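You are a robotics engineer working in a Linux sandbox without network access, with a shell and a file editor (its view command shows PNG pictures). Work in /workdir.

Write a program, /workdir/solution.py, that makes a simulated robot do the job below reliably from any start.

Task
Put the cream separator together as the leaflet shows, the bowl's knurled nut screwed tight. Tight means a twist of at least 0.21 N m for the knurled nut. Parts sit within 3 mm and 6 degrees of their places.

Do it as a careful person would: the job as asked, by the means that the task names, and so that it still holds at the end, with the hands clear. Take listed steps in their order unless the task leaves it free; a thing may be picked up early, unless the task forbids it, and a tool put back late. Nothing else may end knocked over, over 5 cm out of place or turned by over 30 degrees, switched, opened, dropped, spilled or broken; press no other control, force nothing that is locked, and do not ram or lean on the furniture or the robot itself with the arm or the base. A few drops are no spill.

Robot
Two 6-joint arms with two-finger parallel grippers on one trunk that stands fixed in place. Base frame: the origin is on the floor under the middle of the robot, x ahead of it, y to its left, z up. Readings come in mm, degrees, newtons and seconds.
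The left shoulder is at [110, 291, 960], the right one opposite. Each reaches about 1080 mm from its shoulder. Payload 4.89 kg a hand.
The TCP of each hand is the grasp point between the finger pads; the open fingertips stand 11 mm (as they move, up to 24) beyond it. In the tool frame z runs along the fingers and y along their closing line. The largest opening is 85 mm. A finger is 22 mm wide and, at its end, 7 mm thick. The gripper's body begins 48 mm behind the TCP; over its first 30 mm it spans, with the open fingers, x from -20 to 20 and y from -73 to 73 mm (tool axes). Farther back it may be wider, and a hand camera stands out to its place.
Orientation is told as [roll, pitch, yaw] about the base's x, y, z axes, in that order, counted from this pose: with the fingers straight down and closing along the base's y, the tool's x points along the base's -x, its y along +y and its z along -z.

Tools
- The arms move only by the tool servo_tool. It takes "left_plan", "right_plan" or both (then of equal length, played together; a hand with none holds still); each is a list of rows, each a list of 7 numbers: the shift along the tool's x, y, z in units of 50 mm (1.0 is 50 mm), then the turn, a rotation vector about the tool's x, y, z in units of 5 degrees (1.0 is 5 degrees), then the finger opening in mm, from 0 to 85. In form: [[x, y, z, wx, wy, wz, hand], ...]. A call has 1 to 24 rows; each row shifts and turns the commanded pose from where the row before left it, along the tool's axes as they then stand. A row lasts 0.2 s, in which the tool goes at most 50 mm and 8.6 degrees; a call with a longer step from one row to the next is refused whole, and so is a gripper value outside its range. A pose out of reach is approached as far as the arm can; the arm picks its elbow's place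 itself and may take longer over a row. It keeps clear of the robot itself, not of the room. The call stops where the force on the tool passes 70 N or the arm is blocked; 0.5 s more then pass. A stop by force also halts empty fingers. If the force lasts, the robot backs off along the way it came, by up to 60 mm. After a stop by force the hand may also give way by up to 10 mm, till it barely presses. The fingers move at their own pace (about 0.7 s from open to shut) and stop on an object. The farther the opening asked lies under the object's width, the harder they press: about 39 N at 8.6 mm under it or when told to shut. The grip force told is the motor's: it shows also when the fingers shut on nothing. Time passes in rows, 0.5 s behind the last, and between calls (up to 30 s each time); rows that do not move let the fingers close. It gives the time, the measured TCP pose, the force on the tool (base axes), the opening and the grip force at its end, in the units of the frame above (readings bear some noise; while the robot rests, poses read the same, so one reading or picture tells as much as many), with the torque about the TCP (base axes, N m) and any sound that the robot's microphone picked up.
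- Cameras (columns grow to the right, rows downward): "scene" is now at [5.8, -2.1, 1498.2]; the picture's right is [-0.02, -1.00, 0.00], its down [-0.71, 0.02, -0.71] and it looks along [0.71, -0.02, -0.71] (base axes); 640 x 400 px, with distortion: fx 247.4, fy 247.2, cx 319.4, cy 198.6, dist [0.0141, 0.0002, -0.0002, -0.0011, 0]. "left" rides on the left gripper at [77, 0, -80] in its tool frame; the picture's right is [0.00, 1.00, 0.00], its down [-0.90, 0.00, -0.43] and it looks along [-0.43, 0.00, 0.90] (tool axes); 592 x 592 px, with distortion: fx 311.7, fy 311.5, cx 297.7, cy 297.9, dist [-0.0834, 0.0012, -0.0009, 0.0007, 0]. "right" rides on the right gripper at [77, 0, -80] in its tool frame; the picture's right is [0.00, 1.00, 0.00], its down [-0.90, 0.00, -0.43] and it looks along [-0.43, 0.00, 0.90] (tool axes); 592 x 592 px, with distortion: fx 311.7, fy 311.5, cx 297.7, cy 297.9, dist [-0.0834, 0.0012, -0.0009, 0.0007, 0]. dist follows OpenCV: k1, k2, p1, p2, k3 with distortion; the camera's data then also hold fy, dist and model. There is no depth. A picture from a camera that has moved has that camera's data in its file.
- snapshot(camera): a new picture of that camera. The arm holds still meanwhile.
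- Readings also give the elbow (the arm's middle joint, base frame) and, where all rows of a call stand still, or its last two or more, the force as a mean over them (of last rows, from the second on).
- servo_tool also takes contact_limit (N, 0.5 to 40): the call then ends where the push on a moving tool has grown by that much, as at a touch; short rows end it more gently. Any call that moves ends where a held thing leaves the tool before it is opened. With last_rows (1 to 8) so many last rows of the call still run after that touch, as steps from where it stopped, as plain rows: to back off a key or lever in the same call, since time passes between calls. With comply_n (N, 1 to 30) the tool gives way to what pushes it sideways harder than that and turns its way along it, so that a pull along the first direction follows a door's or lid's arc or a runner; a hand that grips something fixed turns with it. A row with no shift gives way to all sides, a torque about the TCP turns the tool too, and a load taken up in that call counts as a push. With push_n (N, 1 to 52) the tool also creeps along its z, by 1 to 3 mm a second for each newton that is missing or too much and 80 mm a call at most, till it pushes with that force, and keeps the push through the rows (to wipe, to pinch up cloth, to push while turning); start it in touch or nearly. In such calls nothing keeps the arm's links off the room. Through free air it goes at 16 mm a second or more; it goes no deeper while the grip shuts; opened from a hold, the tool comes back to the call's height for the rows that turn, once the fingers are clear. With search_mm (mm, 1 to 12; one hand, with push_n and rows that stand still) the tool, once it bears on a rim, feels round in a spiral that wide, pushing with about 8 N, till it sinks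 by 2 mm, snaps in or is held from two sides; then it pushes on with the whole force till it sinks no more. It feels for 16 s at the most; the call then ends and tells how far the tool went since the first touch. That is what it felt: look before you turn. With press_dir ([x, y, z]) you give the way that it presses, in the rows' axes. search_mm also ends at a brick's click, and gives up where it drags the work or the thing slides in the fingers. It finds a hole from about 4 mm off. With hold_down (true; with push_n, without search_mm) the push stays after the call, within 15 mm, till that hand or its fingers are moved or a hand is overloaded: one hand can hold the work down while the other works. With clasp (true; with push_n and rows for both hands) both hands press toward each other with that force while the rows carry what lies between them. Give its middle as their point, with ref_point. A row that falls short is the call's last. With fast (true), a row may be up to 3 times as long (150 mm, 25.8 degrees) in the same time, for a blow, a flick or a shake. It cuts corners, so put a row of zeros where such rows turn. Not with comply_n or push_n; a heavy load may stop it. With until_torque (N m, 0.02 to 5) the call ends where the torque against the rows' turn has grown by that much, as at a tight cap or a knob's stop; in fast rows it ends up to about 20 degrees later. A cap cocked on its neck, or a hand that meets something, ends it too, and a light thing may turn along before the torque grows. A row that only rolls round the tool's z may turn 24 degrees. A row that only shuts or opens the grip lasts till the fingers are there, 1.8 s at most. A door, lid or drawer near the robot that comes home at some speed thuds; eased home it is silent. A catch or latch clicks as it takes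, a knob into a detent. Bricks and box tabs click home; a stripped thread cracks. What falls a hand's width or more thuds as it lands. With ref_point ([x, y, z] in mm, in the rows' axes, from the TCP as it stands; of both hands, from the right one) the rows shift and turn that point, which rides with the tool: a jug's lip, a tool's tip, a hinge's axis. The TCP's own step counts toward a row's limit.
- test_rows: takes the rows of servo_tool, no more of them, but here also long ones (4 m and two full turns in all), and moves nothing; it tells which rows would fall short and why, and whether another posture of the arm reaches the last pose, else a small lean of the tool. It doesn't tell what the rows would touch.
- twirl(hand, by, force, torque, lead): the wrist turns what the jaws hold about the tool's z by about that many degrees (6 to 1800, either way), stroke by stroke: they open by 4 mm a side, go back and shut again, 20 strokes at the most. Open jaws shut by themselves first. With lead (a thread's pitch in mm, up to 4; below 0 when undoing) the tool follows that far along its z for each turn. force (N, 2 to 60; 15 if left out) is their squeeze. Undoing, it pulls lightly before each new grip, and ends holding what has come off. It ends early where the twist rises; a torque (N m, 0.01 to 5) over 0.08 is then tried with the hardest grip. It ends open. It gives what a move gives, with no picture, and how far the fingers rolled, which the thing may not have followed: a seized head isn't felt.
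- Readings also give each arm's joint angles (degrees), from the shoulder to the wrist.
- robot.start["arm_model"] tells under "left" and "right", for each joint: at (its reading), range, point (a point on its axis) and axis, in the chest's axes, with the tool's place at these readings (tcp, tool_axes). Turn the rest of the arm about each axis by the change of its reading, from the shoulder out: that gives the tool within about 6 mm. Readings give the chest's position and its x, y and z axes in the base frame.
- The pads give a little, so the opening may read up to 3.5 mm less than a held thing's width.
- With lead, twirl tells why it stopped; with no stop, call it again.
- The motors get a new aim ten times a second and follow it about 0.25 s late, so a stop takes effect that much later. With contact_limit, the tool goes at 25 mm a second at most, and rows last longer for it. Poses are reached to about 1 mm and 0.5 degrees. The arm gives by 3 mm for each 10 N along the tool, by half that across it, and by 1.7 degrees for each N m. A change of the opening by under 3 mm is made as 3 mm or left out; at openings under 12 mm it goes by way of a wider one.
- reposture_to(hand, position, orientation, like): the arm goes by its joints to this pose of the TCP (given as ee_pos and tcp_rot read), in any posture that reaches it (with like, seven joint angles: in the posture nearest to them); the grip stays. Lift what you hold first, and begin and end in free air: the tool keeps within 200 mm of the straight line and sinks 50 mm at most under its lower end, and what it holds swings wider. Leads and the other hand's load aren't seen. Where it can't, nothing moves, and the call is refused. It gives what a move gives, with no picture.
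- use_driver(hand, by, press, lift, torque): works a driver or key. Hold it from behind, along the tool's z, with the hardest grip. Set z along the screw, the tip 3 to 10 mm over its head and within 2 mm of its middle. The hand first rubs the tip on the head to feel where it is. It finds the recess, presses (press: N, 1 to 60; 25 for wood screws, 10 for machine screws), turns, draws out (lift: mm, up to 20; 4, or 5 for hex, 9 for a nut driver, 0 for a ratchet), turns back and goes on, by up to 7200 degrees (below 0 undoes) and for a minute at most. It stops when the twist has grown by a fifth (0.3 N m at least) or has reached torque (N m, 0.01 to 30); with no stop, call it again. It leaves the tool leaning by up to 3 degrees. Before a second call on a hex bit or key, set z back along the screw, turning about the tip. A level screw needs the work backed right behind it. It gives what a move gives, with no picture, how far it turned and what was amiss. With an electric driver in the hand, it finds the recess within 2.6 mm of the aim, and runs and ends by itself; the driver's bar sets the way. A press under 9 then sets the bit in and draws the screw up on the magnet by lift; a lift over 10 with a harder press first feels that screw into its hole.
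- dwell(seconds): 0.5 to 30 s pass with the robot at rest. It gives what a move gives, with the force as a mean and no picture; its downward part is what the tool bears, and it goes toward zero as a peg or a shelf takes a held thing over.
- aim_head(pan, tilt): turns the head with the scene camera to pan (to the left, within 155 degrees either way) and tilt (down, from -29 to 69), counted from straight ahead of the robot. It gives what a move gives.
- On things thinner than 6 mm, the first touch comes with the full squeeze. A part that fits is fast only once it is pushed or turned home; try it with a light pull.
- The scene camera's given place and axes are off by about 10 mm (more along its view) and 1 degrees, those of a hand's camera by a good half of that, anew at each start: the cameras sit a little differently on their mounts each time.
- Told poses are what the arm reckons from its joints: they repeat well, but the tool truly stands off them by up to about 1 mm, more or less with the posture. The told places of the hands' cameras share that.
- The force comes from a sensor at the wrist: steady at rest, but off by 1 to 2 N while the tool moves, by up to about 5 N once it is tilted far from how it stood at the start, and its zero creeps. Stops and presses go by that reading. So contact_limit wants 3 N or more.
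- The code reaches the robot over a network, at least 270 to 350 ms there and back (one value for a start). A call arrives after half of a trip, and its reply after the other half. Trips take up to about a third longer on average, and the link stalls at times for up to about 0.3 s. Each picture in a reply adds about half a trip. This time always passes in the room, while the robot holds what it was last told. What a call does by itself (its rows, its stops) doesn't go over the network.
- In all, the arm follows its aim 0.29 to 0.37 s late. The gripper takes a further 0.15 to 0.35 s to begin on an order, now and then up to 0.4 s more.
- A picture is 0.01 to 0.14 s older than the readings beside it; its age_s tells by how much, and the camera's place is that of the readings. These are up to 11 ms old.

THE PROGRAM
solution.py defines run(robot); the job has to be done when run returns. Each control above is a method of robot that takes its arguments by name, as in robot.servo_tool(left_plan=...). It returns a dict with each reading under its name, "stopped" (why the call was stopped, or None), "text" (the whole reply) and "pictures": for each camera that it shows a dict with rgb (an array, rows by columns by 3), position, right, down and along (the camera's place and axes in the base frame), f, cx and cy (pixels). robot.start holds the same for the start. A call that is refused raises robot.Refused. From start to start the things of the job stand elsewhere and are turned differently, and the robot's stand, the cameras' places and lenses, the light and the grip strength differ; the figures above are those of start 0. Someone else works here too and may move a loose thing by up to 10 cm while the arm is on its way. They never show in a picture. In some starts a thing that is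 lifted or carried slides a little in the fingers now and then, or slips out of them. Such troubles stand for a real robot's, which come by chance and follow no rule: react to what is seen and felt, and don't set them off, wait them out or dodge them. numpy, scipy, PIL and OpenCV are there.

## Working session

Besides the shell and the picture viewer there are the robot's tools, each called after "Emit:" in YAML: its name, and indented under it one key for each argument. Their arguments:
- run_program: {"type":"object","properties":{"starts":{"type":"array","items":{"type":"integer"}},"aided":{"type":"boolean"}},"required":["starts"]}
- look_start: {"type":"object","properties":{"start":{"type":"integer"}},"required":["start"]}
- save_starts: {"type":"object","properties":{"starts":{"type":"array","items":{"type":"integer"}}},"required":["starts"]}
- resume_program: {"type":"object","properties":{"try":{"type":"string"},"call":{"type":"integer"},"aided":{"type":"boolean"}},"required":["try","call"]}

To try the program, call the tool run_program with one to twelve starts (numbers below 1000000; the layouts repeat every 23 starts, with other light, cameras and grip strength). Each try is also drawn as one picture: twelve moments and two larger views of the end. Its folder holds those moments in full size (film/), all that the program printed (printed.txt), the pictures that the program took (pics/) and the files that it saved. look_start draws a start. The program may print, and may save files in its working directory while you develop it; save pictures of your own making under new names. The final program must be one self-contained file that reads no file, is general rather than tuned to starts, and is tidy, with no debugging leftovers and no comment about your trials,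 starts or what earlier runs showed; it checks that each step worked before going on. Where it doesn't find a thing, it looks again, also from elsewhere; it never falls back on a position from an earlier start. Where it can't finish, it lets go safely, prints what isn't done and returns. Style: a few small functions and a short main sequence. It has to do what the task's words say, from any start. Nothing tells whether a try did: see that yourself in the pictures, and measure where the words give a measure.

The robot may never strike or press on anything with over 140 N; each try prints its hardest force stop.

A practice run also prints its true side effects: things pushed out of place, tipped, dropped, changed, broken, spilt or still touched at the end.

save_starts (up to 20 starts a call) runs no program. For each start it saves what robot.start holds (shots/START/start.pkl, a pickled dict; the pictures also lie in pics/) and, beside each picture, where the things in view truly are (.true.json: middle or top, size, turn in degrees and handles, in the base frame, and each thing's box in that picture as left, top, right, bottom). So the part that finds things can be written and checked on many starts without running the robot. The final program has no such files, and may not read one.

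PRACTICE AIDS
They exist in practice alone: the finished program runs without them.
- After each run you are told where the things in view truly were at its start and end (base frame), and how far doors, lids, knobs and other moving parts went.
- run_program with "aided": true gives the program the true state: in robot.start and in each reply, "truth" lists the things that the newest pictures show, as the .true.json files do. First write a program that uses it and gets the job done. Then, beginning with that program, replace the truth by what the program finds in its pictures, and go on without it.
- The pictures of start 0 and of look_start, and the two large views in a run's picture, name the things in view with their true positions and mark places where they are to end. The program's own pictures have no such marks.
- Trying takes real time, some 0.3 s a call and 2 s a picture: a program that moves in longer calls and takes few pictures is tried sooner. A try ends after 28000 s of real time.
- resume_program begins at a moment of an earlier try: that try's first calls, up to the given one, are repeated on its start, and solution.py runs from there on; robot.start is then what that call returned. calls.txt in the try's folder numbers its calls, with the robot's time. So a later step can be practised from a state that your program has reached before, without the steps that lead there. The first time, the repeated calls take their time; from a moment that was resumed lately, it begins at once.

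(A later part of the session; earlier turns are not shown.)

```bash
cd /workdir; cat src/30_vision.py
```

```text
# ---------------------------------------------------------------- seeing

WINDOWS = (4, 2.5, 1.5, 1.5)


def fingertip(opening):
    """How far the fingertips stand beyond the TCP at this opening."""
    return np.sqrt(57.15 ** 2 - (opening / 2 - 5.5) ** 2) - 32.85


def mount_pose(mount):
    return Pose(mount[:3], turn(mount[3:]))


def alignment(field, normals):
    """1 where an edge of the picture has this normal, -1 where it runs across."""
    nx, ny = normals[..., 0], normals[..., 1]
    return field[..., 0] * (nx * nx - ny * ny) + field[..., 1] * 2 * nx * ny


class View:
    """A picture of a hand's camera, with colours told relative to the table's green."""

    def __init__(self, picture, arm):
        self.arm, self.tool, self.opening = arm, arm.pose, arm.width
        self.told = Pose(arm.pose.apply(CAMERA_IN_TOOL),
                         np.array([picture[k] for k in ("right", "down", "along")], float).T)
        self.focal = np.array([picture["f"], picture["fy"]])
        self.centre = np.array([picture["cx"], picture["cy"]])
        self.dist = np.array(picture["dist"], float)
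        self.size = np.array(picture["rgb"].shape[1::-1])
        smooth = cv2.GaussianBlur(picture["rgb"].astype(np.float32), (0, 0), 0.8) + 4
        tint = np.log(smooth[..., [0, 2]] / smooth[..., 1:2])
        if arm.green is None:
            table = (tint < -0.04).all(2) & (smooth[..., 1] > 40)
            arm.green = np.median(tint[table], 0), np.median(smooth[table, 1])
        tint -= arm.green[0]
        self.labels = np.argmin([((tint - colour) ** 2).sum(2) for colour in TINTS], 0).astype(np.uint8)
        light = smooth.max(2)
        around = cv2.morphologyEx(light, cv2.MORPH_CLOSE, np.ones((21, 21)))
        self.dark = light < np.minimum(0.62 * around, 0.75 * arm.green[1])
        self.image = smooth * np.float32(95 / arm.green[1])
        redness = self.image[..., 0] * np.float32(np.exp(-arm.green[0][0] - TINTS[GREY, 0])) - self.image[..., 1]
        self.reddened = np.dstack([self.image / 10, redness])
        gx, gy = (cv2.Sobel(20 * np.sqrt(self.image), -1, *order, scale=1 / 8) for order in ((1, 0), (0, 1)))
        field = np.dstack([(gx * gx - gy * gy).sum(2), 2 * (gx * gy).sum(2)])
        self.field = cv2.GaussianBlur(field / (np.linalg.norm(field, axis=2, keepdims=True) + 25), (0, 0), 0.8)

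    def mask(self, colour):
        return self.dark if colour == BLACK else self.labels == colour

    @property
    def eye(self):
        return self.told @ mount_pose(self.arm.mount)

    def project(self, points, eye=None):
        local = (eye or self.eye).inverse().apply(points)
        flat = (local[..., :2] / np.maximum(local[..., 2:], 1.0)).clip(-1.6, 1.6)
        x, y = flat[..., 0], flat[..., 1]
        k1, k2, p1, p2, k3 = self.dist
        r2 = x * x + y * y
        gain = 1 + r2 * (k1 + r2 * (k2 + r2 * k3))
        return self.centre + self.focal * np.stack([x * gain + 2 * p1 * x * y + p2 * (r2 + 2 * x * x),
                                                    y * gain + 2 * p2 * x * y + p1 * (r2 + 2 * y * y)], -1)

    def on_plane(self, pixels, z):
        matrix = np.array([[self.focal[0], 0, self.centre[0]], [0, self.focal[1], self.centre[1]], [0, 0, 1]])
        flat = cv2.undistortPoints(np.array(pixels, float).reshape(-1, 1, 2), matrix, self.dist)[:, 0]
        rays = np.c_[flat, np.ones(len(flat))] @ self.eye.R.T
        return self.eye.p + rays * (z - self.eye.p[2]) / np.minimum(rays[:, 2:], -1e-3)

    def at(self, image, pixels):
        spots = np.round(pixels).astype(int).clip(0, self.size - 1)
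        return image[spots[..., 1], spots[..., 0]]

    def shows(self, points):
        """Which points lie in the picture and not behind the gripper."""
        pixels = self.project(points)
        seen = ((pixels > 4) & (pixels < self.size - 5)).all(-1)
        eye, local = (self.tool.inverse().apply(p) for p in (self.eye.p, points))
        half, tip = self.opening / 2, fingertip(self.opening) + 1
        boxes = np.array([[(-13, half - 1, -30), (13, half + 14, tip)], [(-20, half / 2, -50), (20, 75, -24)],
                          [(-20, 0, -150), (20, 75, -42)]])
        for corners in np.r_[boxes, boxes * [1, -1, 1]]:
            with np.errstate(divide="ignore", invalid="ignore"):
                a, b = ((corner - eye) / (local - eye) for corner in corners)
            enter, leave = np.minimum(a, b).max(-1), np.maximum(a, b).min(-1)
            seen &= ~((enter < leave) & (enter < 1) & (leave > 0))
        return seen

    def covered(self, things, margin=3):
        """The mask of what these parts cover."""
        mask = np.zeros(self.size[::-1], np.uint8)
        for shape, pose in things:
            lumps = [np.vstack([circle(max(r + margin, 0), z, 24) for r, z in shape.section])]
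            if shape in PIPES:
                ring = circle(max(12 + margin, 0), 0, 12)[:, ::-1]
                lumps.append(np.vstack([PIPES[shape][0] + ring - [10, 0, 0], PIPES[shape][-1] + ring + [10, 0, 0]]))
            for lump in lumps:
                cv2.fillConvexPoly(mask, cv2.convexHull(self.project(pose.apply(lump)).astype(np.int32)), 1)
        return mask > 0

    def normals(self, points, tangents):
        pixels = self.project(points)
        along = unit(self.project(points + 0.2 * tangents) - pixels)
        return pixels, np.stack([along[..., 1], -along[..., 0]], -1)

    def edges(self, image, pixels, normals, window):
        """Offset along each normal to the best edge within the window, and that edge's strength."""
        offsets = np.arange(-np.ceil(window) - 1, np.ceil(window) + 1.1, 0.5)
        across = normals[:, ::-1] * [-1, 1]
        lines = [((pixels + k * across)[:, None] + offsets[:, None] * normals[:, None]).astype(np.float32)
                 for k in (-1.5, 0, 1.5)]
        profile = sum(cv2.remap(image, line, None, cv2.INTER_CUBIC) for line in lines) / 3
        slope = np.linalg.norm(profile[:, 2:] - profile[:, :-2], axis=2)
        before, here, after, offsets = slope[:, :-2], slope[:, 1:-1], slope[:, 2:], offsets[2:-2]
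        peaks = here * (here >= before) * (here >= after)
        best = np.arange(len(pixels)), (np.sqrt(peaks) * np.exp(-(offsets / window) ** 2)).argmax(1)
        bend = np.minimum(before[best] - 2 * here[best] + after[best], -1e-6)
        return offsets[best[1]] + (0.25 * (before[best] - after[best]) / bend).clip(-0.5, 0.5), peaks[best]


def visible(view, shape, pose, points, screens=()):
    """Which of a part's own points show; screens are other (shape, pose) pairs in the way."""
    world = pose.apply(points)
    seen = view.shows(world)
    for other, place in ((shape, pose), *screens):
        local, eye = (place.inverse().apply(p) for p in (world, view.eye.p))
        if other is not shape or place is not pose:
            ahead = np.linalg.norm(local, axis=1, keepdims=True) - other.radius - other.height / 2
            local = local + unit(eye - local) * np.maximum(ahead, 0)
        seen &= ~other.hides(local, eye)
    return seen


@dataclass
class Trace:
    """Edges in a view that go with points of a part."""
    view: View
    points: np.ndarray
    pixels: np.ndarray
    normals: np.ndarray
    weights: np.ndarray

    def errors(self, pose, eye=None):
        return ((self.view.project(pose.apply(self.points), eye) - self.pixels) * self.normals).sum(1)


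def trace(view, shape, pose, window, screens=()):
    points, tangents = shape.outline(pose.inverse().apply(view.eye.p))
    seen = visible(view, shape, pose, points, screens)
    if seen.sum() < 15:
        return None
    pixels, normals = view.normals(pose.apply(points[seen]), tangents[seen] @ pose.R.T)
    offsets, strength = view.edges(view.reddened if shape is PEG else view.image, pixels, normals, window)
    return Trace(view, points[seen], pixels + offsets[:, None] * normals, normals, ((strength - 2) / 7).clip(0, 1))


@dataclass
class Sighting:
    pose: Pose
    match: float
    colour: float
    share: float

    @property
    def worth(self):
        return self.match * min(self.colour / 0.7, 1) * min(self.share / 0.6, 1)


def best_of(sightings):
    return max(sightings, key=lambda sighting: sighting.worth, default=None)


def appraise(found, shape, pose, screens):
    """The shares of a part's edges that are matched, of its faces that have its colour, and of it that shows."""
    view, eye = found.view, pose.inverse().apply(found.view.eye.p)
    aligned = alignment(unit(view.at(view.field, found.pixels)), found.normals) > 0.75
    hits = (np.abs(found.errors(pose)) < 0.9) * aligned * np.minimum(2 * found.weights, 1)
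    patches = shape.patches[visible(view, shape, pose, shape.patches, screens)]
    colours = view.at(view.mask(shape.colour), view.project(pose.apply(patches)))
    bare = ~shape.hides(shape.outline(eye)[0], eye)
    return hits.mean(), colours.sum() / max(len(colours), 4), len(hits) / max(bare.sum(), 1)


def fit(views, shape, start, shift=(5, 5, 0), tilt=(0, 0, 0), screens=(), windows=WINDOWS, frame=None):
    """Fits a part's edges to the pictures; it may be off by so much along and about the axes of the frame."""
    def posed(change):
        return frame @ Pose(change[:3], turn(change[3:])) @ local

    def errors(change):
        return np.concatenate([found.errors(posed(change)) for found in traces])

    frame = frame or upright(*start.p)
    local, change = frame.inverse() @ start, np.zeros(6)
    prior = np.diag(1 / np.square(np.r_[shift, tilt] + 0.01))
    for window in windows:
        traces = [found for view in views if (found := trace(view, shape, posed(change), window, screens))]
        if not traces:
            return Sighting(start, 0, 0, 0)
        for _ in range(2):
            misses = errors(change)
            slopes = np.stack([(errors(change + d) - misses) * 100 for d in np.eye(6) / 100], 1)
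            weighted = slopes.T * np.concatenate([found.weights for found in traces]) / (1 + (3 * misses / window) ** 2)
            change -= np.linalg.solve(weighted @ slopes + prior, weighted @ misses + prior @ change)
    return Sighting(posed(change), *np.mean([appraise(found, shape, posed(change), screens) for found in traces], 0))


def hunt(view, shape, start, shift, tilt, screens=(), frame=None):
    """Like fit, for a part that may be far off: tries many poses by chance and narrows down on the likeliest."""
    frame = frame or upright(*start.p)
    windows = (32, 16, 8, *WINDOWS) if shape is PEG else WINDOWS
    seen = fit([view], shape, start, np.minimum(shift, 2), np.minimum(tilt, 3), screens, windows, frame)
    points, tangents = shape.outline(start.inverse().apply(view.eye.p))
    shown = np.flatnonzero(visible(view, shape, start, points, screens))
    if seen.match > 0.72 or len(shown) < 15:
        return seen
    local, shown = frame.inverse() @ start, shown[::len(shown) // 80 + 1]
    points, tangents = local.apply(points[shown]), tangents[shown] @ local.R.T
    chance, others = np.random.default_rng(0), []
    for reach in (0.3, 0.6, 1.0):
        changes = np.zeros((1, 6))
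        for scale, blur in ((reach, 5), (0.3 * reach, 3), (0.1, 1.5), (0.03, 0.5)):
            changes = chance.choice(changes, 1500) + scale * np.r_[shift, tilt] * chance.standard_normal((1500, 6))
            turns = Rotation.from_rotvec(changes[:, 3:], degrees=True).as_matrix().transpose(0, 2, 1)
            moved = frame.apply(points @ turns + changes[:, None, :3])
            pixels, normals = view.normals(moved, tangents @ turns @ frame.R.T)
            scores = alignment(view.at(cv2.GaussianBlur(view.field, (0, 0), blur), pixels), normals).mean(1)
            changes = changes[np.argsort(-scores)[:60]]
        others += [fit([view], shape, frame @ Pose(change[:3], turn(change[3:])) @ local,
                       np.minimum(shift, 2), np.minimum(tilt, 3), screens, frame=frame) for change in changes[:2]]
    other = best_of(others)
    return other if other.worth > seen.worth + 0.03 else seen


def edge_scores(view, shape, places):
    """How well the picture's edges run along those of the standing part, for many places at once."""
    pixels, normals = view.normals(places[:, None] + shape.points[::2], shape.tangents[::2])
    return alignment(view.at(view.field, pixels), normals).mean(1)


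def lying_peg(head, bearing, on_edge):
    """The peg on the table with its head here and its tip toward the bearing."""
    rise = 19.3 if on_edge else 7.2
    axes = turn(bearing * UP) @ turn([0, np.degrees((rise - 6.1) / 106) - 90, 0]) @ turn((0 if on_edge else 90) * UP)
    return Pose(np.r_[head[:2], TABLE + rise] - axes @ PEG.HEAD, axes)


def fit_lying_peg(view, pose, screens=()):
    head = upright(*pose.apply(PEG.HEAD))
    window = 7 * view.focal[0] / np.linalg.norm(head.p - view.eye.p)
    return fit([view], PEG, pose, (5, 5, 0), (0, 0, 4), screens, np.geomspace(window, 1.5, 5), head)


def search_peg(view, centre, span, allowed):
    """Sightings of the lying peg: a red bar with a wide end and nothing red beside it."""
    red = view.mask(RED)
    heads = view.on_plane(np.r_[np.argwhere(red[::2, ::2])[:, ::-1] * 2, [view.centre]], TABLE + 12)
    heads = heads[np.unique(np.round(heads / 3), axis=0, return_index=True)[1]]
    heads = heads[(np.linalg.norm(heads[:, :2] - centre[:2], axis=1) < 1.4 * span + 110) & allowed(heads)]
    if not len(heads):
        return []
    inside = [(x, 0, -6) for x in range(14, 108, 10)] + [(0, y, 0) for y in (-6, 0, 6)]
    outside = [(x, y, -8) for x in range(30, 110, 15) for y in (-13, 13)] + [(122, 0, -8), (-20, 0, -5)]
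    bearings = np.arange(0, 360, 3)

    def share(marks, bearing):
        return view.at(red, view.project(heads[:, None] + np.array(marks) @ turn(bearing * UP).T)).mean(1)

    scores = np.array([share(inside, bearing) - share(outside, bearing) for bearing in bearings])
    row, column = np.unravel_index(scores.argmax(), scores.shape)
    if scores.max() < 0.45:
        return []
    ends = (heads[column], bearings[row]), (heads[column] + 100 * towards(bearings[row]), bearings[row] + 180)
    seen = [fit_lying_peg(view, lying_peg(head + slide * towards(bearing), bearing, on_edge))
            for (head, bearing), slide, on_edge in product(ends, (-7, 0, 7), (False, True))]
    return sorted(seen, key=lambda sighting: -sighting.worth)[:2]


def search(view, shape, centre, span, foot, most, allowed=lambda places: np.ones(len(places), bool)):
    """Sightings of a part that rests at the height foot within span mm of a place, the best first."""
    if shape is PEG:
        return search_peg(view, centre, span, allowed)
    step = max(2 * (view.eye.p[2] - foot - shape.height / 2) / view.focal[0], 1.0)
    offsets = np.arange(-span, span + step, step)
    places = np.stack(np.meshgrid(centre[0] + offsets, centre[1] + offsets, [foot]), -1).reshape(-1, 3)
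    near = np.pad(cv2.dilate(view.mask(shape.colour).astype(np.uint8), np.ones((3, 3)))[1:-1, 1:-1], 1)
    for patches, share in ((shape.patches[:12:6], 0.4), (shape.patches[::2], 0.5)):
        shares = in_chunks(lambda some: view.at(near, view.project(some[:, None] + patches)).mean(1), places)
        places = places[shares > share]
    places = places[view.shows(places + shape.height * UP) & allowed(places)]
    if not len(places):
        return []
    scores = in_chunks(lambda some: edge_scores(view, shape, some), places)
    sightings = []
    while len(sightings) < most and scores.max() > 0.1:
        best = places[scores.argmax()]
        sightings.append(fit([view], shape, upright(*best), (5, 5, 1)))
        scores[np.linalg.norm(places - best, axis=1) < 0.7 * shape.radius] = 0
    return sorted(sightings, key=lambda sighting: -sighting.worth)


def attitudes(count):
    """Attitudes whose z axes are spread evenly all round, and whose x axes are level."""
    tilts = np.degrees(np.arccos(np.linspace(1, -1, count)))
    return [turn(137.5 * i * UP) @ turn([tilt, 0, 0]) for i, tilt in enumerate(tilts)]


def match_map(view, field, shape, pose, shifts):
    """How well the picture's edges run along the part's outline when that is shifted by so many pixels."""
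    eye = pose.inverse().apply(view.eye.p)
    points, tangents = (marks[::2] for marks in shape.outline(eye))
    bare = ~shape.hides(points, eye)
    pixels, normals = view.normals(pose.apply(points[bare]), tangents[bare] @ pose.R.T)
    return alignment(view.at(field, pixels + shifts[:, None]), normals).sum(1) / (bare.sum() + 30)


def locate(views, shape, centre, screens):
    """The likeliest sighting of a part that lies in any attitude, with its middle near this place."""
    middles = centre + (20 + shape.radius / 3) * np.array(list(product(np.linspace(-1, 1, 25), repeat=3)))
    middle, fields, shifts = shape.height / 2 * UP, [], []
    for view in views:
        fields.append(cv2.GaussianBlur(view.field * ~view.covered(screens, -2)[..., None], (0, 0), 2))
        pixels = 3 * np.round((view.project(middles) - view.project(centre)) / 3)
        shifts.append(np.unique(pixels, axis=0, return_inverse=True))
    guesses = []
    for axes in attitudes(400)[:200 if shape is SEAL else None]:
        scores = sum(match_map(view, field, shape, Pose(centre - axes @ middle, axes), distinct)[index.ravel()]
                     for view, field, (distinct, index) in zip(views, fields, shifts))
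        guesses.append((scores.max(), Pose(middles[scores.argmax()] - axes @ middle, axes)))
    poses = []
    for _, pose in sorted(guesses, key=lambda guess: -guess[0]):
        if len(poses) < 25 and all(angle_between(pose.R[:, 2], other.R[:, 2]) > 12 for other in poses):
            poses.append(pose)
    seen = [fit(views, shape, pose, (5, 5, 5), (8, 8, 8), (), (6, 4, 3, 2, 1.5), upright(*pose.apply(middle)))
            for pose in poses]
    log('  locate', [(round(Thing(shape, s.pose).tilt), round(s.match, 2)) for s in sorted(seen, key=lambda s: -s.match)[:8]]) #DBG
    return max(seen, key=lambda sighting: sighting.match)


def calibrate(arm, sightings):
    """Finds how the camera sits on its mount from (view, shape, pose, key); one key is one standing part."""
    keys = list({key: pose.p.copy() for _, _, pose, key in sightings}.items())
    index = {key: i for i, (key, _) in enumerate(keys)}
    values = np.r_[arm.mount, np.ravel([place[:2] for _, place in keys])]

    def standing(values, shape, key):
        return upright(*values[6 + 2 * index[key]:8 + 2 * index[key]], shape.rest)

    def residuals(values):
        errors = [t.errors(standing(values, shape, key), t.view.told @ mount_pose(values[:6])) * t.weights
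                  for t, shape, key in traces if t]
        return np.r_[0.4 * np.arcsinh(np.concatenate(errors) / 0.4), values[:6] / [6, 6, 8, 0.5, 0.5, 0.5]]

    traces = [(trace(view, shape, pose, 2), shape, key) for view, shape, pose, key in sightings]
    for _ in range(2):
        values = least_squares(residuals, values, x_scale="jac", max_nfev=25).x
        arm.mount = values[:6]
        traces = [(trace(view, shape, standing(values, shape, key), 1.5), shape, key)
                  for view, shape, _, key in sightings]
    return values[6:8]
```

```bash
cd /workdir; cat src/40_bench.py
```

```text
# ---------------------------------------------------------------- what stands where

@dataclass(eq=False)
class Thing:
    shape: Shape
    pose: Pose

    def __iter__(self):
        return iter((self.shape, self.pose))

    @property
    def middle(self):
        return self.pose.apply(self.shape.height / 2 * UP)

    @property
    def tilt(self):
        return angle_between(self.pose.R[:, 2], UP)

    @property
    def fallen(self):
        """Whether the part lies otherwise than it does at rest on the table."""
        if self.shape is PEG:
            return abs(self.tilt - 87) > 6 or self.pose.p[2] > TABLE + 9
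        return self.tilt > 6

    @property
    def skin(self):
        """Points all over the part."""
        return self.pose.apply(np.vstack([self.shape.skin, PIPES.get(self.shape, np.zeros((0, 3)))]))


def best_turn(views, thing, marks, radii=None, screens=(), period=360):
    """The turn at which a row of marks shows the part's colour, and edges at these radii; and how well it does."""
    shape, pose = thing
    angles = np.arange(0, period, 0.5)
    local = np.array([marks @ turn(angle * UP).T for angle in angles])
    points = pose.apply(local)
    along = unit(points[:, -1:] - points[:, :1])
    votes, counts = np.zeros((2, len(angles)))
    for view in views:
        seen = visible(view, shape, pose, local.reshape(-1, 3), screens).reshape(len(angles), -1)
        right = view.at(view.mask(shape.colour), view.project(points))
        if radii is not None:
            side = radii[:, None] * unit(np.cross(along, view.eye.p - points))
            pixels, normals = view.normals(np.array([points + side, points - side]), along)
            right = (0.4 + 0.6 * right) * alignment(view.at(view.field, pixels), normals).mean(0)
        votes, counts = votes + (seen * right).sum(1), counts + seen.sum(1)
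    share = votes / np.maximum(counts, len(marks) * 0.7)
    near = np.arange(-24, 25)
    peak = max(range(len(angles)), key=lambda i: share[(i + near[22:-22]) % len(angles)].sum())
    weights = np.maximum(share[(peak + near) % len(angles)] - 0.5 * share[peak], 0)
    return angles[peak] + 0.5 * near @ weights / max(weights.sum(), 1e-6), share[peak]


def largest(mask, least):
    """The largest patch of a mask, without what is narrower than least cells."""
    labels = ndimage.label(ndimage.binary_opening(mask, np.ones((least, least))))[0]
    return ((labels == np.bincount(labels[labels > 0], minlength=1).argmax()) & (labels > 0)).astype(np.uint8)


def distance_map(mask):
    """For cells of 5 mm, the distance from the mask; below 0 within it."""
    outside, inside = (cv2.distanceTransform(m, cv2.DIST_L2, 5).clip(0, 400) for m in (1 - mask, mask))
    return 5 * (outside - inside)


def left_end(views):
    """How far the table reaches to the left, where it meets the wall."""
    ys = np.arange(300, 900, 2.0)
    cells = np.stack(np.meshgrid(np.arange(650, 1150, 10.0), ys, [TABLE]), -1)[:, :, 0]
    green = np.any([view.shows(cells) & view.at(view.mask(GREEN), view.project(cells)) for view in views], 0)
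    return ys[green.mean(1) > 0.3].max(initial=500)


class Bench:
    """The table, the housing with what is built on it, and the loose parts."""

    def __init__(self, views, centre):
        self.housing = Thing(HOUSING, upright(*centre, TABLE))
        feet = np.vstack([np.array([[98, 0, 6], [101, 0, 6]]) @ turn(a * UP).T for a in (60, 180, 300)])
        self.facing = (best_turn(views, self.housing, feet, period=120)[0] + 60) % 120 - 60
        self.stack, self.loose, self.stands = [self.housing], [], []
        self.last_seen, self.tried, self.used, self.searches = {}, [], [], 0
        self.cells = np.stack(np.meshgrid(np.arange(400, 1400, 5.0), np.arange(-900, 900, 5.0), [TABLE]), -1)[:, :, 0]
        top = largest(self.seen_as(views, GREEN), 5)
        self.inland = -distance_map(cv2.fillConvexPoly(top, cv2.convexHull(cv2.findNonZero(top)), 1))
        self.to_leaflet = self.to_board = self.left_end = None

    def map_board(self):
        """Maps the board and its three rows of three stands from the parts that rest on them."""
        places = np.array([thing.pose.p for thing in self.loose if thing.shape.rest > TABLE])
        steps = [heading(b - a) for a, b in product(places, places) if abs(apart(a, b) - 85) < 5]
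        if not steps:
            raise Trouble("the board with the discs is not to be seen")
        axes = turn(np.degrees(np.angle(np.exp(4j * np.radians(steps)).sum())) / 4 * UP)
        board = Pose(axes @ ((places @ axes).min(0) + (places @ axes).max(0)) / 2, axes).at_height(TABLE)
        self.to_board = np.abs(board.inverse().apply(self.cells)[..., :2]).max(-1) - 125
        grid = [(x, y) for x, y in product((-85, 0, 85), repeat=2) if y or x < 85]
        self.stands = [Thing(STAND, board @ upright(x, y, 0)) for x, y in grid]
        self.stands += [Thing(BAR, board @ upright(x, 0, 0)) for x in range(55, 116, 15)]

    def map_leaflet(self, views):
        """Maps the part of the table that the leaflet stands on and hides."""
        tall = self.seen_as(views, GREY) & ~self.seen_as(views, GREEN)
        self.to_leaflet = distance_map(largest(tall & (self.to_board > 10) & (self.inland > 15), 9))

    @property
    def things(self):
        return self.stack + self.loose

    def missing(self, shape):
        return COUNTS[shape] - sum(thing.shape is shape for thing in self.things)

    def at_hand(self, shape):
        """The loose parts of a shape, the fallen and the nearest to the housing first; none while one is missing."""
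        things = [thing for thing in self.loose if thing.shape is shape and not self.missing(shape)]
        return sorted(things, key=lambda thing: (not thing.fallen, apart(thing.pose.p, self.housing.pose.p)))

    def forget(self, thing):
        self.loose.remove(thing)
        self.last_seen[thing.shape] = thing.middle

    def seated(self, shape):
        return next((thing for thing in self.stack if thing.shape is shape), None)

    def goals(self, seat):
        """The poses in which a part may end on its seat."""
        return [upright(*self.seated(seat.guide).pose.p[:2], seat.height, self.facing + yaw) for yaw in seat.yaws]

    def without(self, thing):
        other = copy(self)
        other.loose, other.tried = [some for some in self.loose if some is not thing], []
        return other

    def ahead_of(self, seat):
        """The bench as it will be when the turn of this part of the tower comes."""
        later = copy(self)
        for earlier in TOWER[:TOWER.index(seat)]:
            if not self.seated(earlier.shape):
                later.stack = later.stack + [Thing(earlier.shape, later.goals(earlier)[0])]
                later.loose = [thing for thing in later.loose if thing.shape is not earlier.shape]
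        return later

    def seen_as(self, views, colour):
        """Which cells some view shows in this colour, known parts left aside."""
        return np.any([view.shows(self.cells) & view.at(view.mask(colour) & ~view.covered(self.things),
                                                        view.project(self.cells)) for view in views], 0)

    def lookup(self, grid, points):
        index = np.round((points[..., :2] - self.cells[0, 0, :2]) / 5).astype(int)
        return grid[index[..., 1].clip(0, grid.shape[0] - 1), index[..., 0].clip(0, grid.shape[1] - 1)]

    def on_stand(self, places):
        return np.any([apart(places, stand.pose.p) < 6 for stand in self.stands], 0)

    def room_for(self, shape, places, level=TABLE):
        """At which places a part can rest at this level, and is not in another's place."""
        free = self.lookup(self.inland, places) > 5
        if self.stands and shape is not PEG:
            free &= self.on_stand(places) if level > TABLE else self.lookup(self.to_board, places) > 0.8 * shape.radius
        for thing in [self.housing] + self.loose:
            if thing.shape is not PEG:
                least = 0.8 * sum(45 if s is TANK else s.radius for s in (thing.shape, shape))
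                free &= apart(places, thing.pose.p) > least
        return free

    def screens(self, view, point, but=None):
        """The parts that may stand between the camera and a point."""
        def near(thing):
            line, offset = (view.eye.p - point)[:2], (thing.pose.p - point)[:2]
            share = np.clip(offset @ line / max(line @ line, 1), 0, 1)
            return np.linalg.norm(offset - share * line) < thing.shape.radius + 60
        return [thing for thing in self.things if thing is not but and thing.shape.height > 40 and near(thing)]

    def refit(self, view, thing, windows=WINDOWS, but=None):
        """A sighting of a thing that rests about where it is thought to."""
        screens = self.screens(view, thing.middle, but or thing)
        if thing.shape is PEG:
            return fit_lying_peg(view, thing.pose, screens)
        seen = fit([view], *thing, (4, 4, 0.3), screens=screens, windows=windows)
        seen.pose = Pose(seen.pose.at_height(thing.pose.p[2]).p, thing.pose.R)
        return seen

    def judge(self, views, thing, unseen=0.0):
        """How well the views agree that a thing is there; its pose is taken from the best of them."""
        seen = [self.refit(view, thing, (3, 1.5)) for view in views if view.shows(thing.middle + 10 * UP)]
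        seen = sorted((s for s in seen if s.share > 0.4), key=lambda s: -s.worth)[:2]
        if not seen:
            return unseen
        thing.pose = seen[0].pose
        return np.mean([s.worth for s in seen]) * (0.8 + 0.1 * len(seen))

    def suspects(self, views, shape, level):
        """What looks like a part at rest at this level, in any of the views."""
        found = []
        for view in views:
            for seen in search(view, shape, view.on_plane(view.centre, TABLE)[0], 400, level, self.missing(shape) + 2,
                               lambda places: self.room_for(shape, places, level)):
                thing = Thing(shape, seen.pose if shape is PEG else upright(*seen.pose.p[:2], level))
                if seen.worth > 0.35 and all(np.linalg.norm(thing.middle - other.middle) > 4 for other in found):
                    found.append(thing)
        return found

    def take_stock(self, views, shapes=COUNTS, least=0.45):
        """Adds the parts that the views show at rest and that are not known yet."""
        for shape in filter(self.missing, shapes):
            levels = {shape.rest, TABLE} if self.stands else {shape.rest}
            found = [(self.judge(views, thing), level, thing)
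                     for level in levels for thing in self.suspects(views, shape, level)]
            for worth, level, thing in sorted(found, key=lambda entry: -entry[0]):
                log('  stock', shape.name, thing.middle, round(worth, 2)) if worth > 0.3 else None #DBG
                if self.missing(shape) and worth > least and self.room_for(shape, thing.middle[None], level)[0]:
                    self.enter(views, thing)

    def enter(self, views, thing):
        """Lists a loose part; a spout only if it shows which way its pipe points."""
        if self.align(views, thing):
            self.loose.append(thing)

    def align(self, views, thing):
        """Turns a spout's x along its pipe; false if the views do not show that."""
        if thing.shape not in PIPES:
            return True
        others = [other for other in self.things if other is not thing and other.shape.radius > 40]
        yaw, share = best_turn(views, thing, PIPES[thing.shape], PIPE_RADII, others)
        log('  pipe', thing.shape.name, round(heading(thing.pose.R[:, 0]), 1), 'by', round(wrap(yaw), 1), round(share, 2)) #DBG
        if share > 0.3:
            thing.pose = thing.pose @ upright(0, 0, 0, yaw)
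        return share > 0.3

    def odd_patches(self, view, shape):
        """The mask of what has a part's colour and lies over the table, and is no known thing."""
        alike = [thing for thing in self.things if shape.colour in (thing.shape.colour, BLACK)]
        known = view.covered(alike) | view.covered([self.housing])
        known &= ~view.covered([thing for thing in self.stack if thing.shape is TANK and shape is PEG], -8)
        pixels = np.r_[np.argwhere(view.mask(shape.colour) & ~known), [(0, 0)]]
        ground = view.on_plane(pixels[:, ::-1], TABLE)
        odd = (self.lookup(self.inland, ground) > 0) & view.shows(ground)
        odd &= self.lookup(self.to_leaflet, ground) > (10 if shape.colour == GREY else -25)
        mask = np.zeros(known.shape, np.uint8)
        mask[tuple(pixels[odd].T)] = 1
        if shape is not SEAL:
            mask = cv2.morphologyEx(mask, cv2.MORPH_OPEN, np.ones((5, 5)))
        for patch in cv2.findContours(cv2.dilate(mask, np.ones((7, 7))), cv2.RETR_EXTERNAL, cv2.CHAIN_APPROX_SIMPLE)[0]:
            if len(patch) > 8:
                cv2.fillConvexPoly(mask, cv2.convexHull(patch), 1)
        return mask > 0, known

    def strays(self, views, shape, near):
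        """Places where several views show something that may be this part, the likeliest first."""
        cells = self.cells[::2, ::2, None] + np.arange(6, 330, 12)[:, None] * UP
        room = np.any([apart(cells, thing.middle) < thing.shape.radius for thing in self.stack], 0)
        room |= cells[..., 2] < TABLE + 2 * shape.radius + 50
        room &= np.minimum(self.lookup(self.inland, cells), self.lookup(self.to_leaflet, cells)) > 0
        ayes, noes = np.zeros((2, room.sum()))
        for view in views:
            shown, pixels = view.shows(cells[room]), view.project(cells[room])
            odd, known = (view.at(mask, pixels) for mask in self.odd_patches(view, shape))
            ayes, noes = ayes + (shown & odd), noes + (shown & ~odd & ~known)
        solid = np.zeros(room.shape, bool)
        solid[room] = (ayes >= 2) & (noes <= ayes / 3)
        labels, count = ndimage.label(solid)
        lumps = [cells[labels == label] for label in range(1, count + 1)]
        lumps = [lump for lump in lumps if len(lump) > min(shape.radius ** 2 * shape.height / 3000, 20) + 1]
        log('  strays', [(l.mean(0).round().tolist(), len(l)) for l in lumps][:9]) #DBG
        lumps.sort(key=lambda lump: (apart(lump.mean(0), near) + 150) / min(len(lump), 2 * shape.radius) ** 0.5)
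        return [lump.mean(0) for lump in lumps]

    def off_leaflet(self, points):
        """How far points are in front of the leaflet, which leans back."""
        return self.lookup(self.to_leaflet, points) + 0.2 * (points[:, 2] - TABLE)

    def clearance(self, points, but=None):
        """The least distance of points from the other parts, the stands, the leaflet and the wall."""
        gaps = [np.maximum(self.off_leaflet(points), points[:, 2] - LEAFLET), self.left_end + 25 - points[:, 1]]
        if but is None or but.skin[:, 2].min() < BOARD - 3:
            gaps.append(np.maximum(self.lookup(self.to_board, points), points[:, 2] - BOARD))
        for thing in self.things + self.stands:
            local = thing.pose.inverse().apply(points)
            if thing is not but:
                gaps.append(thing.shape.distance(local))
            if thing.shape in PIPES:
                offsets = local[:, None] - PIPES[thing.shape]
                gaps.append(np.maximum(np.linalg.norm(offsets[..., :2], axis=2), offsets[..., 2]).min(1) - 10)
        return np.min(gaps)

    def headroom(self, points):
        """How far points may sink and still pass over everything; loose parts may have been moved a little."""
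        tops = np.where(self.off_leaflet(points) < 8, LEAFLET, TABLE + 45)
        for thing in self.things:
            skin, middle = thing.skin, thing.middle
            near = apart(points, middle) < apart(skin, middle).max() + (20 if thing in self.stack else 100)
            tops[near] = np.maximum(tops[near], skin[:, 2].max())
        return (points[:, 2] - tops).min() - 20


# ---------------------------------------------------------------- the first look round

def sight_housing(view, centre, span):
    """The housing in a view whose camera may sit some way off its told place."""
    seen = [s for rise in range(-21, 22, 3) for s in search(view, HOUSING, centre, span, TABLE + rise, most=1)]
    seen = [fit([view], HOUSING, s.pose, (5, 5, 5), (0.3, 0.3, 0)) for s in sorted(seen, key=lambda s: -s.worth)[:4]]
    return best_of(s for s in seen if s.worth > 0.55)


def park(arm, height=1100.0):
    """Takes an arm out of the other's way."""
    aside = arm.reachable(Pose(np.array([500, 480 * arm.sign, max(height, arm.pose.p[2])]), tool_axes(0)))
    if apart(arm.pose.p, aside.p) > 25 or arm.pose.p[2] < height - 10:
        arm.roam(arm.pose.at_height(aside.p[2]), aside)


def view_from(arm, pose):
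    arm.opening = 85.0
    arm.roam(pose)
    return arm.look()


def overview(arm, shift=0.0, height=1090.0):
    """Views of this arm's half of the table, the last one toward its middle."""
    return [view_from(arm, Pose(np.array([x + shift, y * arm.sign + shift, height]), tool_axes(0, lean)))
            for x, y, lean in ((630, 440, 0), (850, 400, 20), (760, 100, 5))]


def view_housing(arm, views):
    """Looks at the housing from several sides, which shows where it is and how the camera sits."""
    for retry in (0, -60, 60):
        seen = sight_housing((overview(arm, retry) if retry else views)[-1], (780, 0), 280)
        if seen is None:
            continue
        bearing = arm.bearing(seen.pose.p) + retry / 3
        above = arm.reachable(Pose(seen.pose.at_height(990).p, tool_axes(bearing)))
        close = [view_from(arm, Pose(above.p - drop * UP, tool_axes(bearing + yaw)))
                 for drop, yaw in ((0, 0), (70, -100), (70, 0), (70, 100))]
        sightings = [(view, HOUSING, s.pose, HOUSING) for view in close if (s := sight_housing(view, seen.pose.p, 30))]
        arm.roam(above)
        if len(sightings) >= 3:
            return close, calibrate(arm, sightings)
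    raise Trouble("the housing is not to be seen")


def calibrate_on_parts(arm, bench, views):
    """Finds how the arm's camera sits from all the standing parts that it saw; returns the housing's place."""
    sightings = [(view, thing, fit([view], *thing, (5, 5, 1), screens=bench.screens(view, thing.pose.p, thing)))
                 for thing in bench.things for view in views if view.arm is arm and thing.shape is not PEG]
    good = [(view, thing.shape, seen.pose, thing) for view, thing, seen in sightings if seen.worth > 0.6]
    return calibrate(arm, good)


def survey(arms):
    """Finds the housing, the loose parts and the fixtures, and calibrates both hand cameras on them."""
    wide, close = [], []
    park(arms[1])
    arms[0].left_limit = left_end([view_from(arms[0], Pose(np.array([630, 320, 1090.0]), tool_axes(0)))]) - 50
    for arm in arms:
        wide += overview(arm)
        views, centre = view_housing(arm, wide)
        close += views
        park(arm)
    bench = Bench(wide + close, centre)
    bench.take_stock(wide + close[::4])
    bench.housing.pose = upright(*np.mean([calibrate_on_parts(arm, bench, wide + close) for arm in arms], 0), TABLE)
    for thing in bench.loose:
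        bench.judge(wide + close, thing)
    bench.take_stock(wide + close[::4])
    for arm, shift in product(arms, (50, -50)):
        if any(bench.missing(shape) for shape in COUNTS if shape.rest > TABLE):
            bench.take_stock(overview(arm, shift))
            park(arm)
    bench.map_board()
    bench.map_leaflet(wide + close)
    bench.left_end = left_end(wide + close)
    arms[0].left_limit = bench.left_end - 30
    log('left end', bench.left_end) #DBG
    return bench
```

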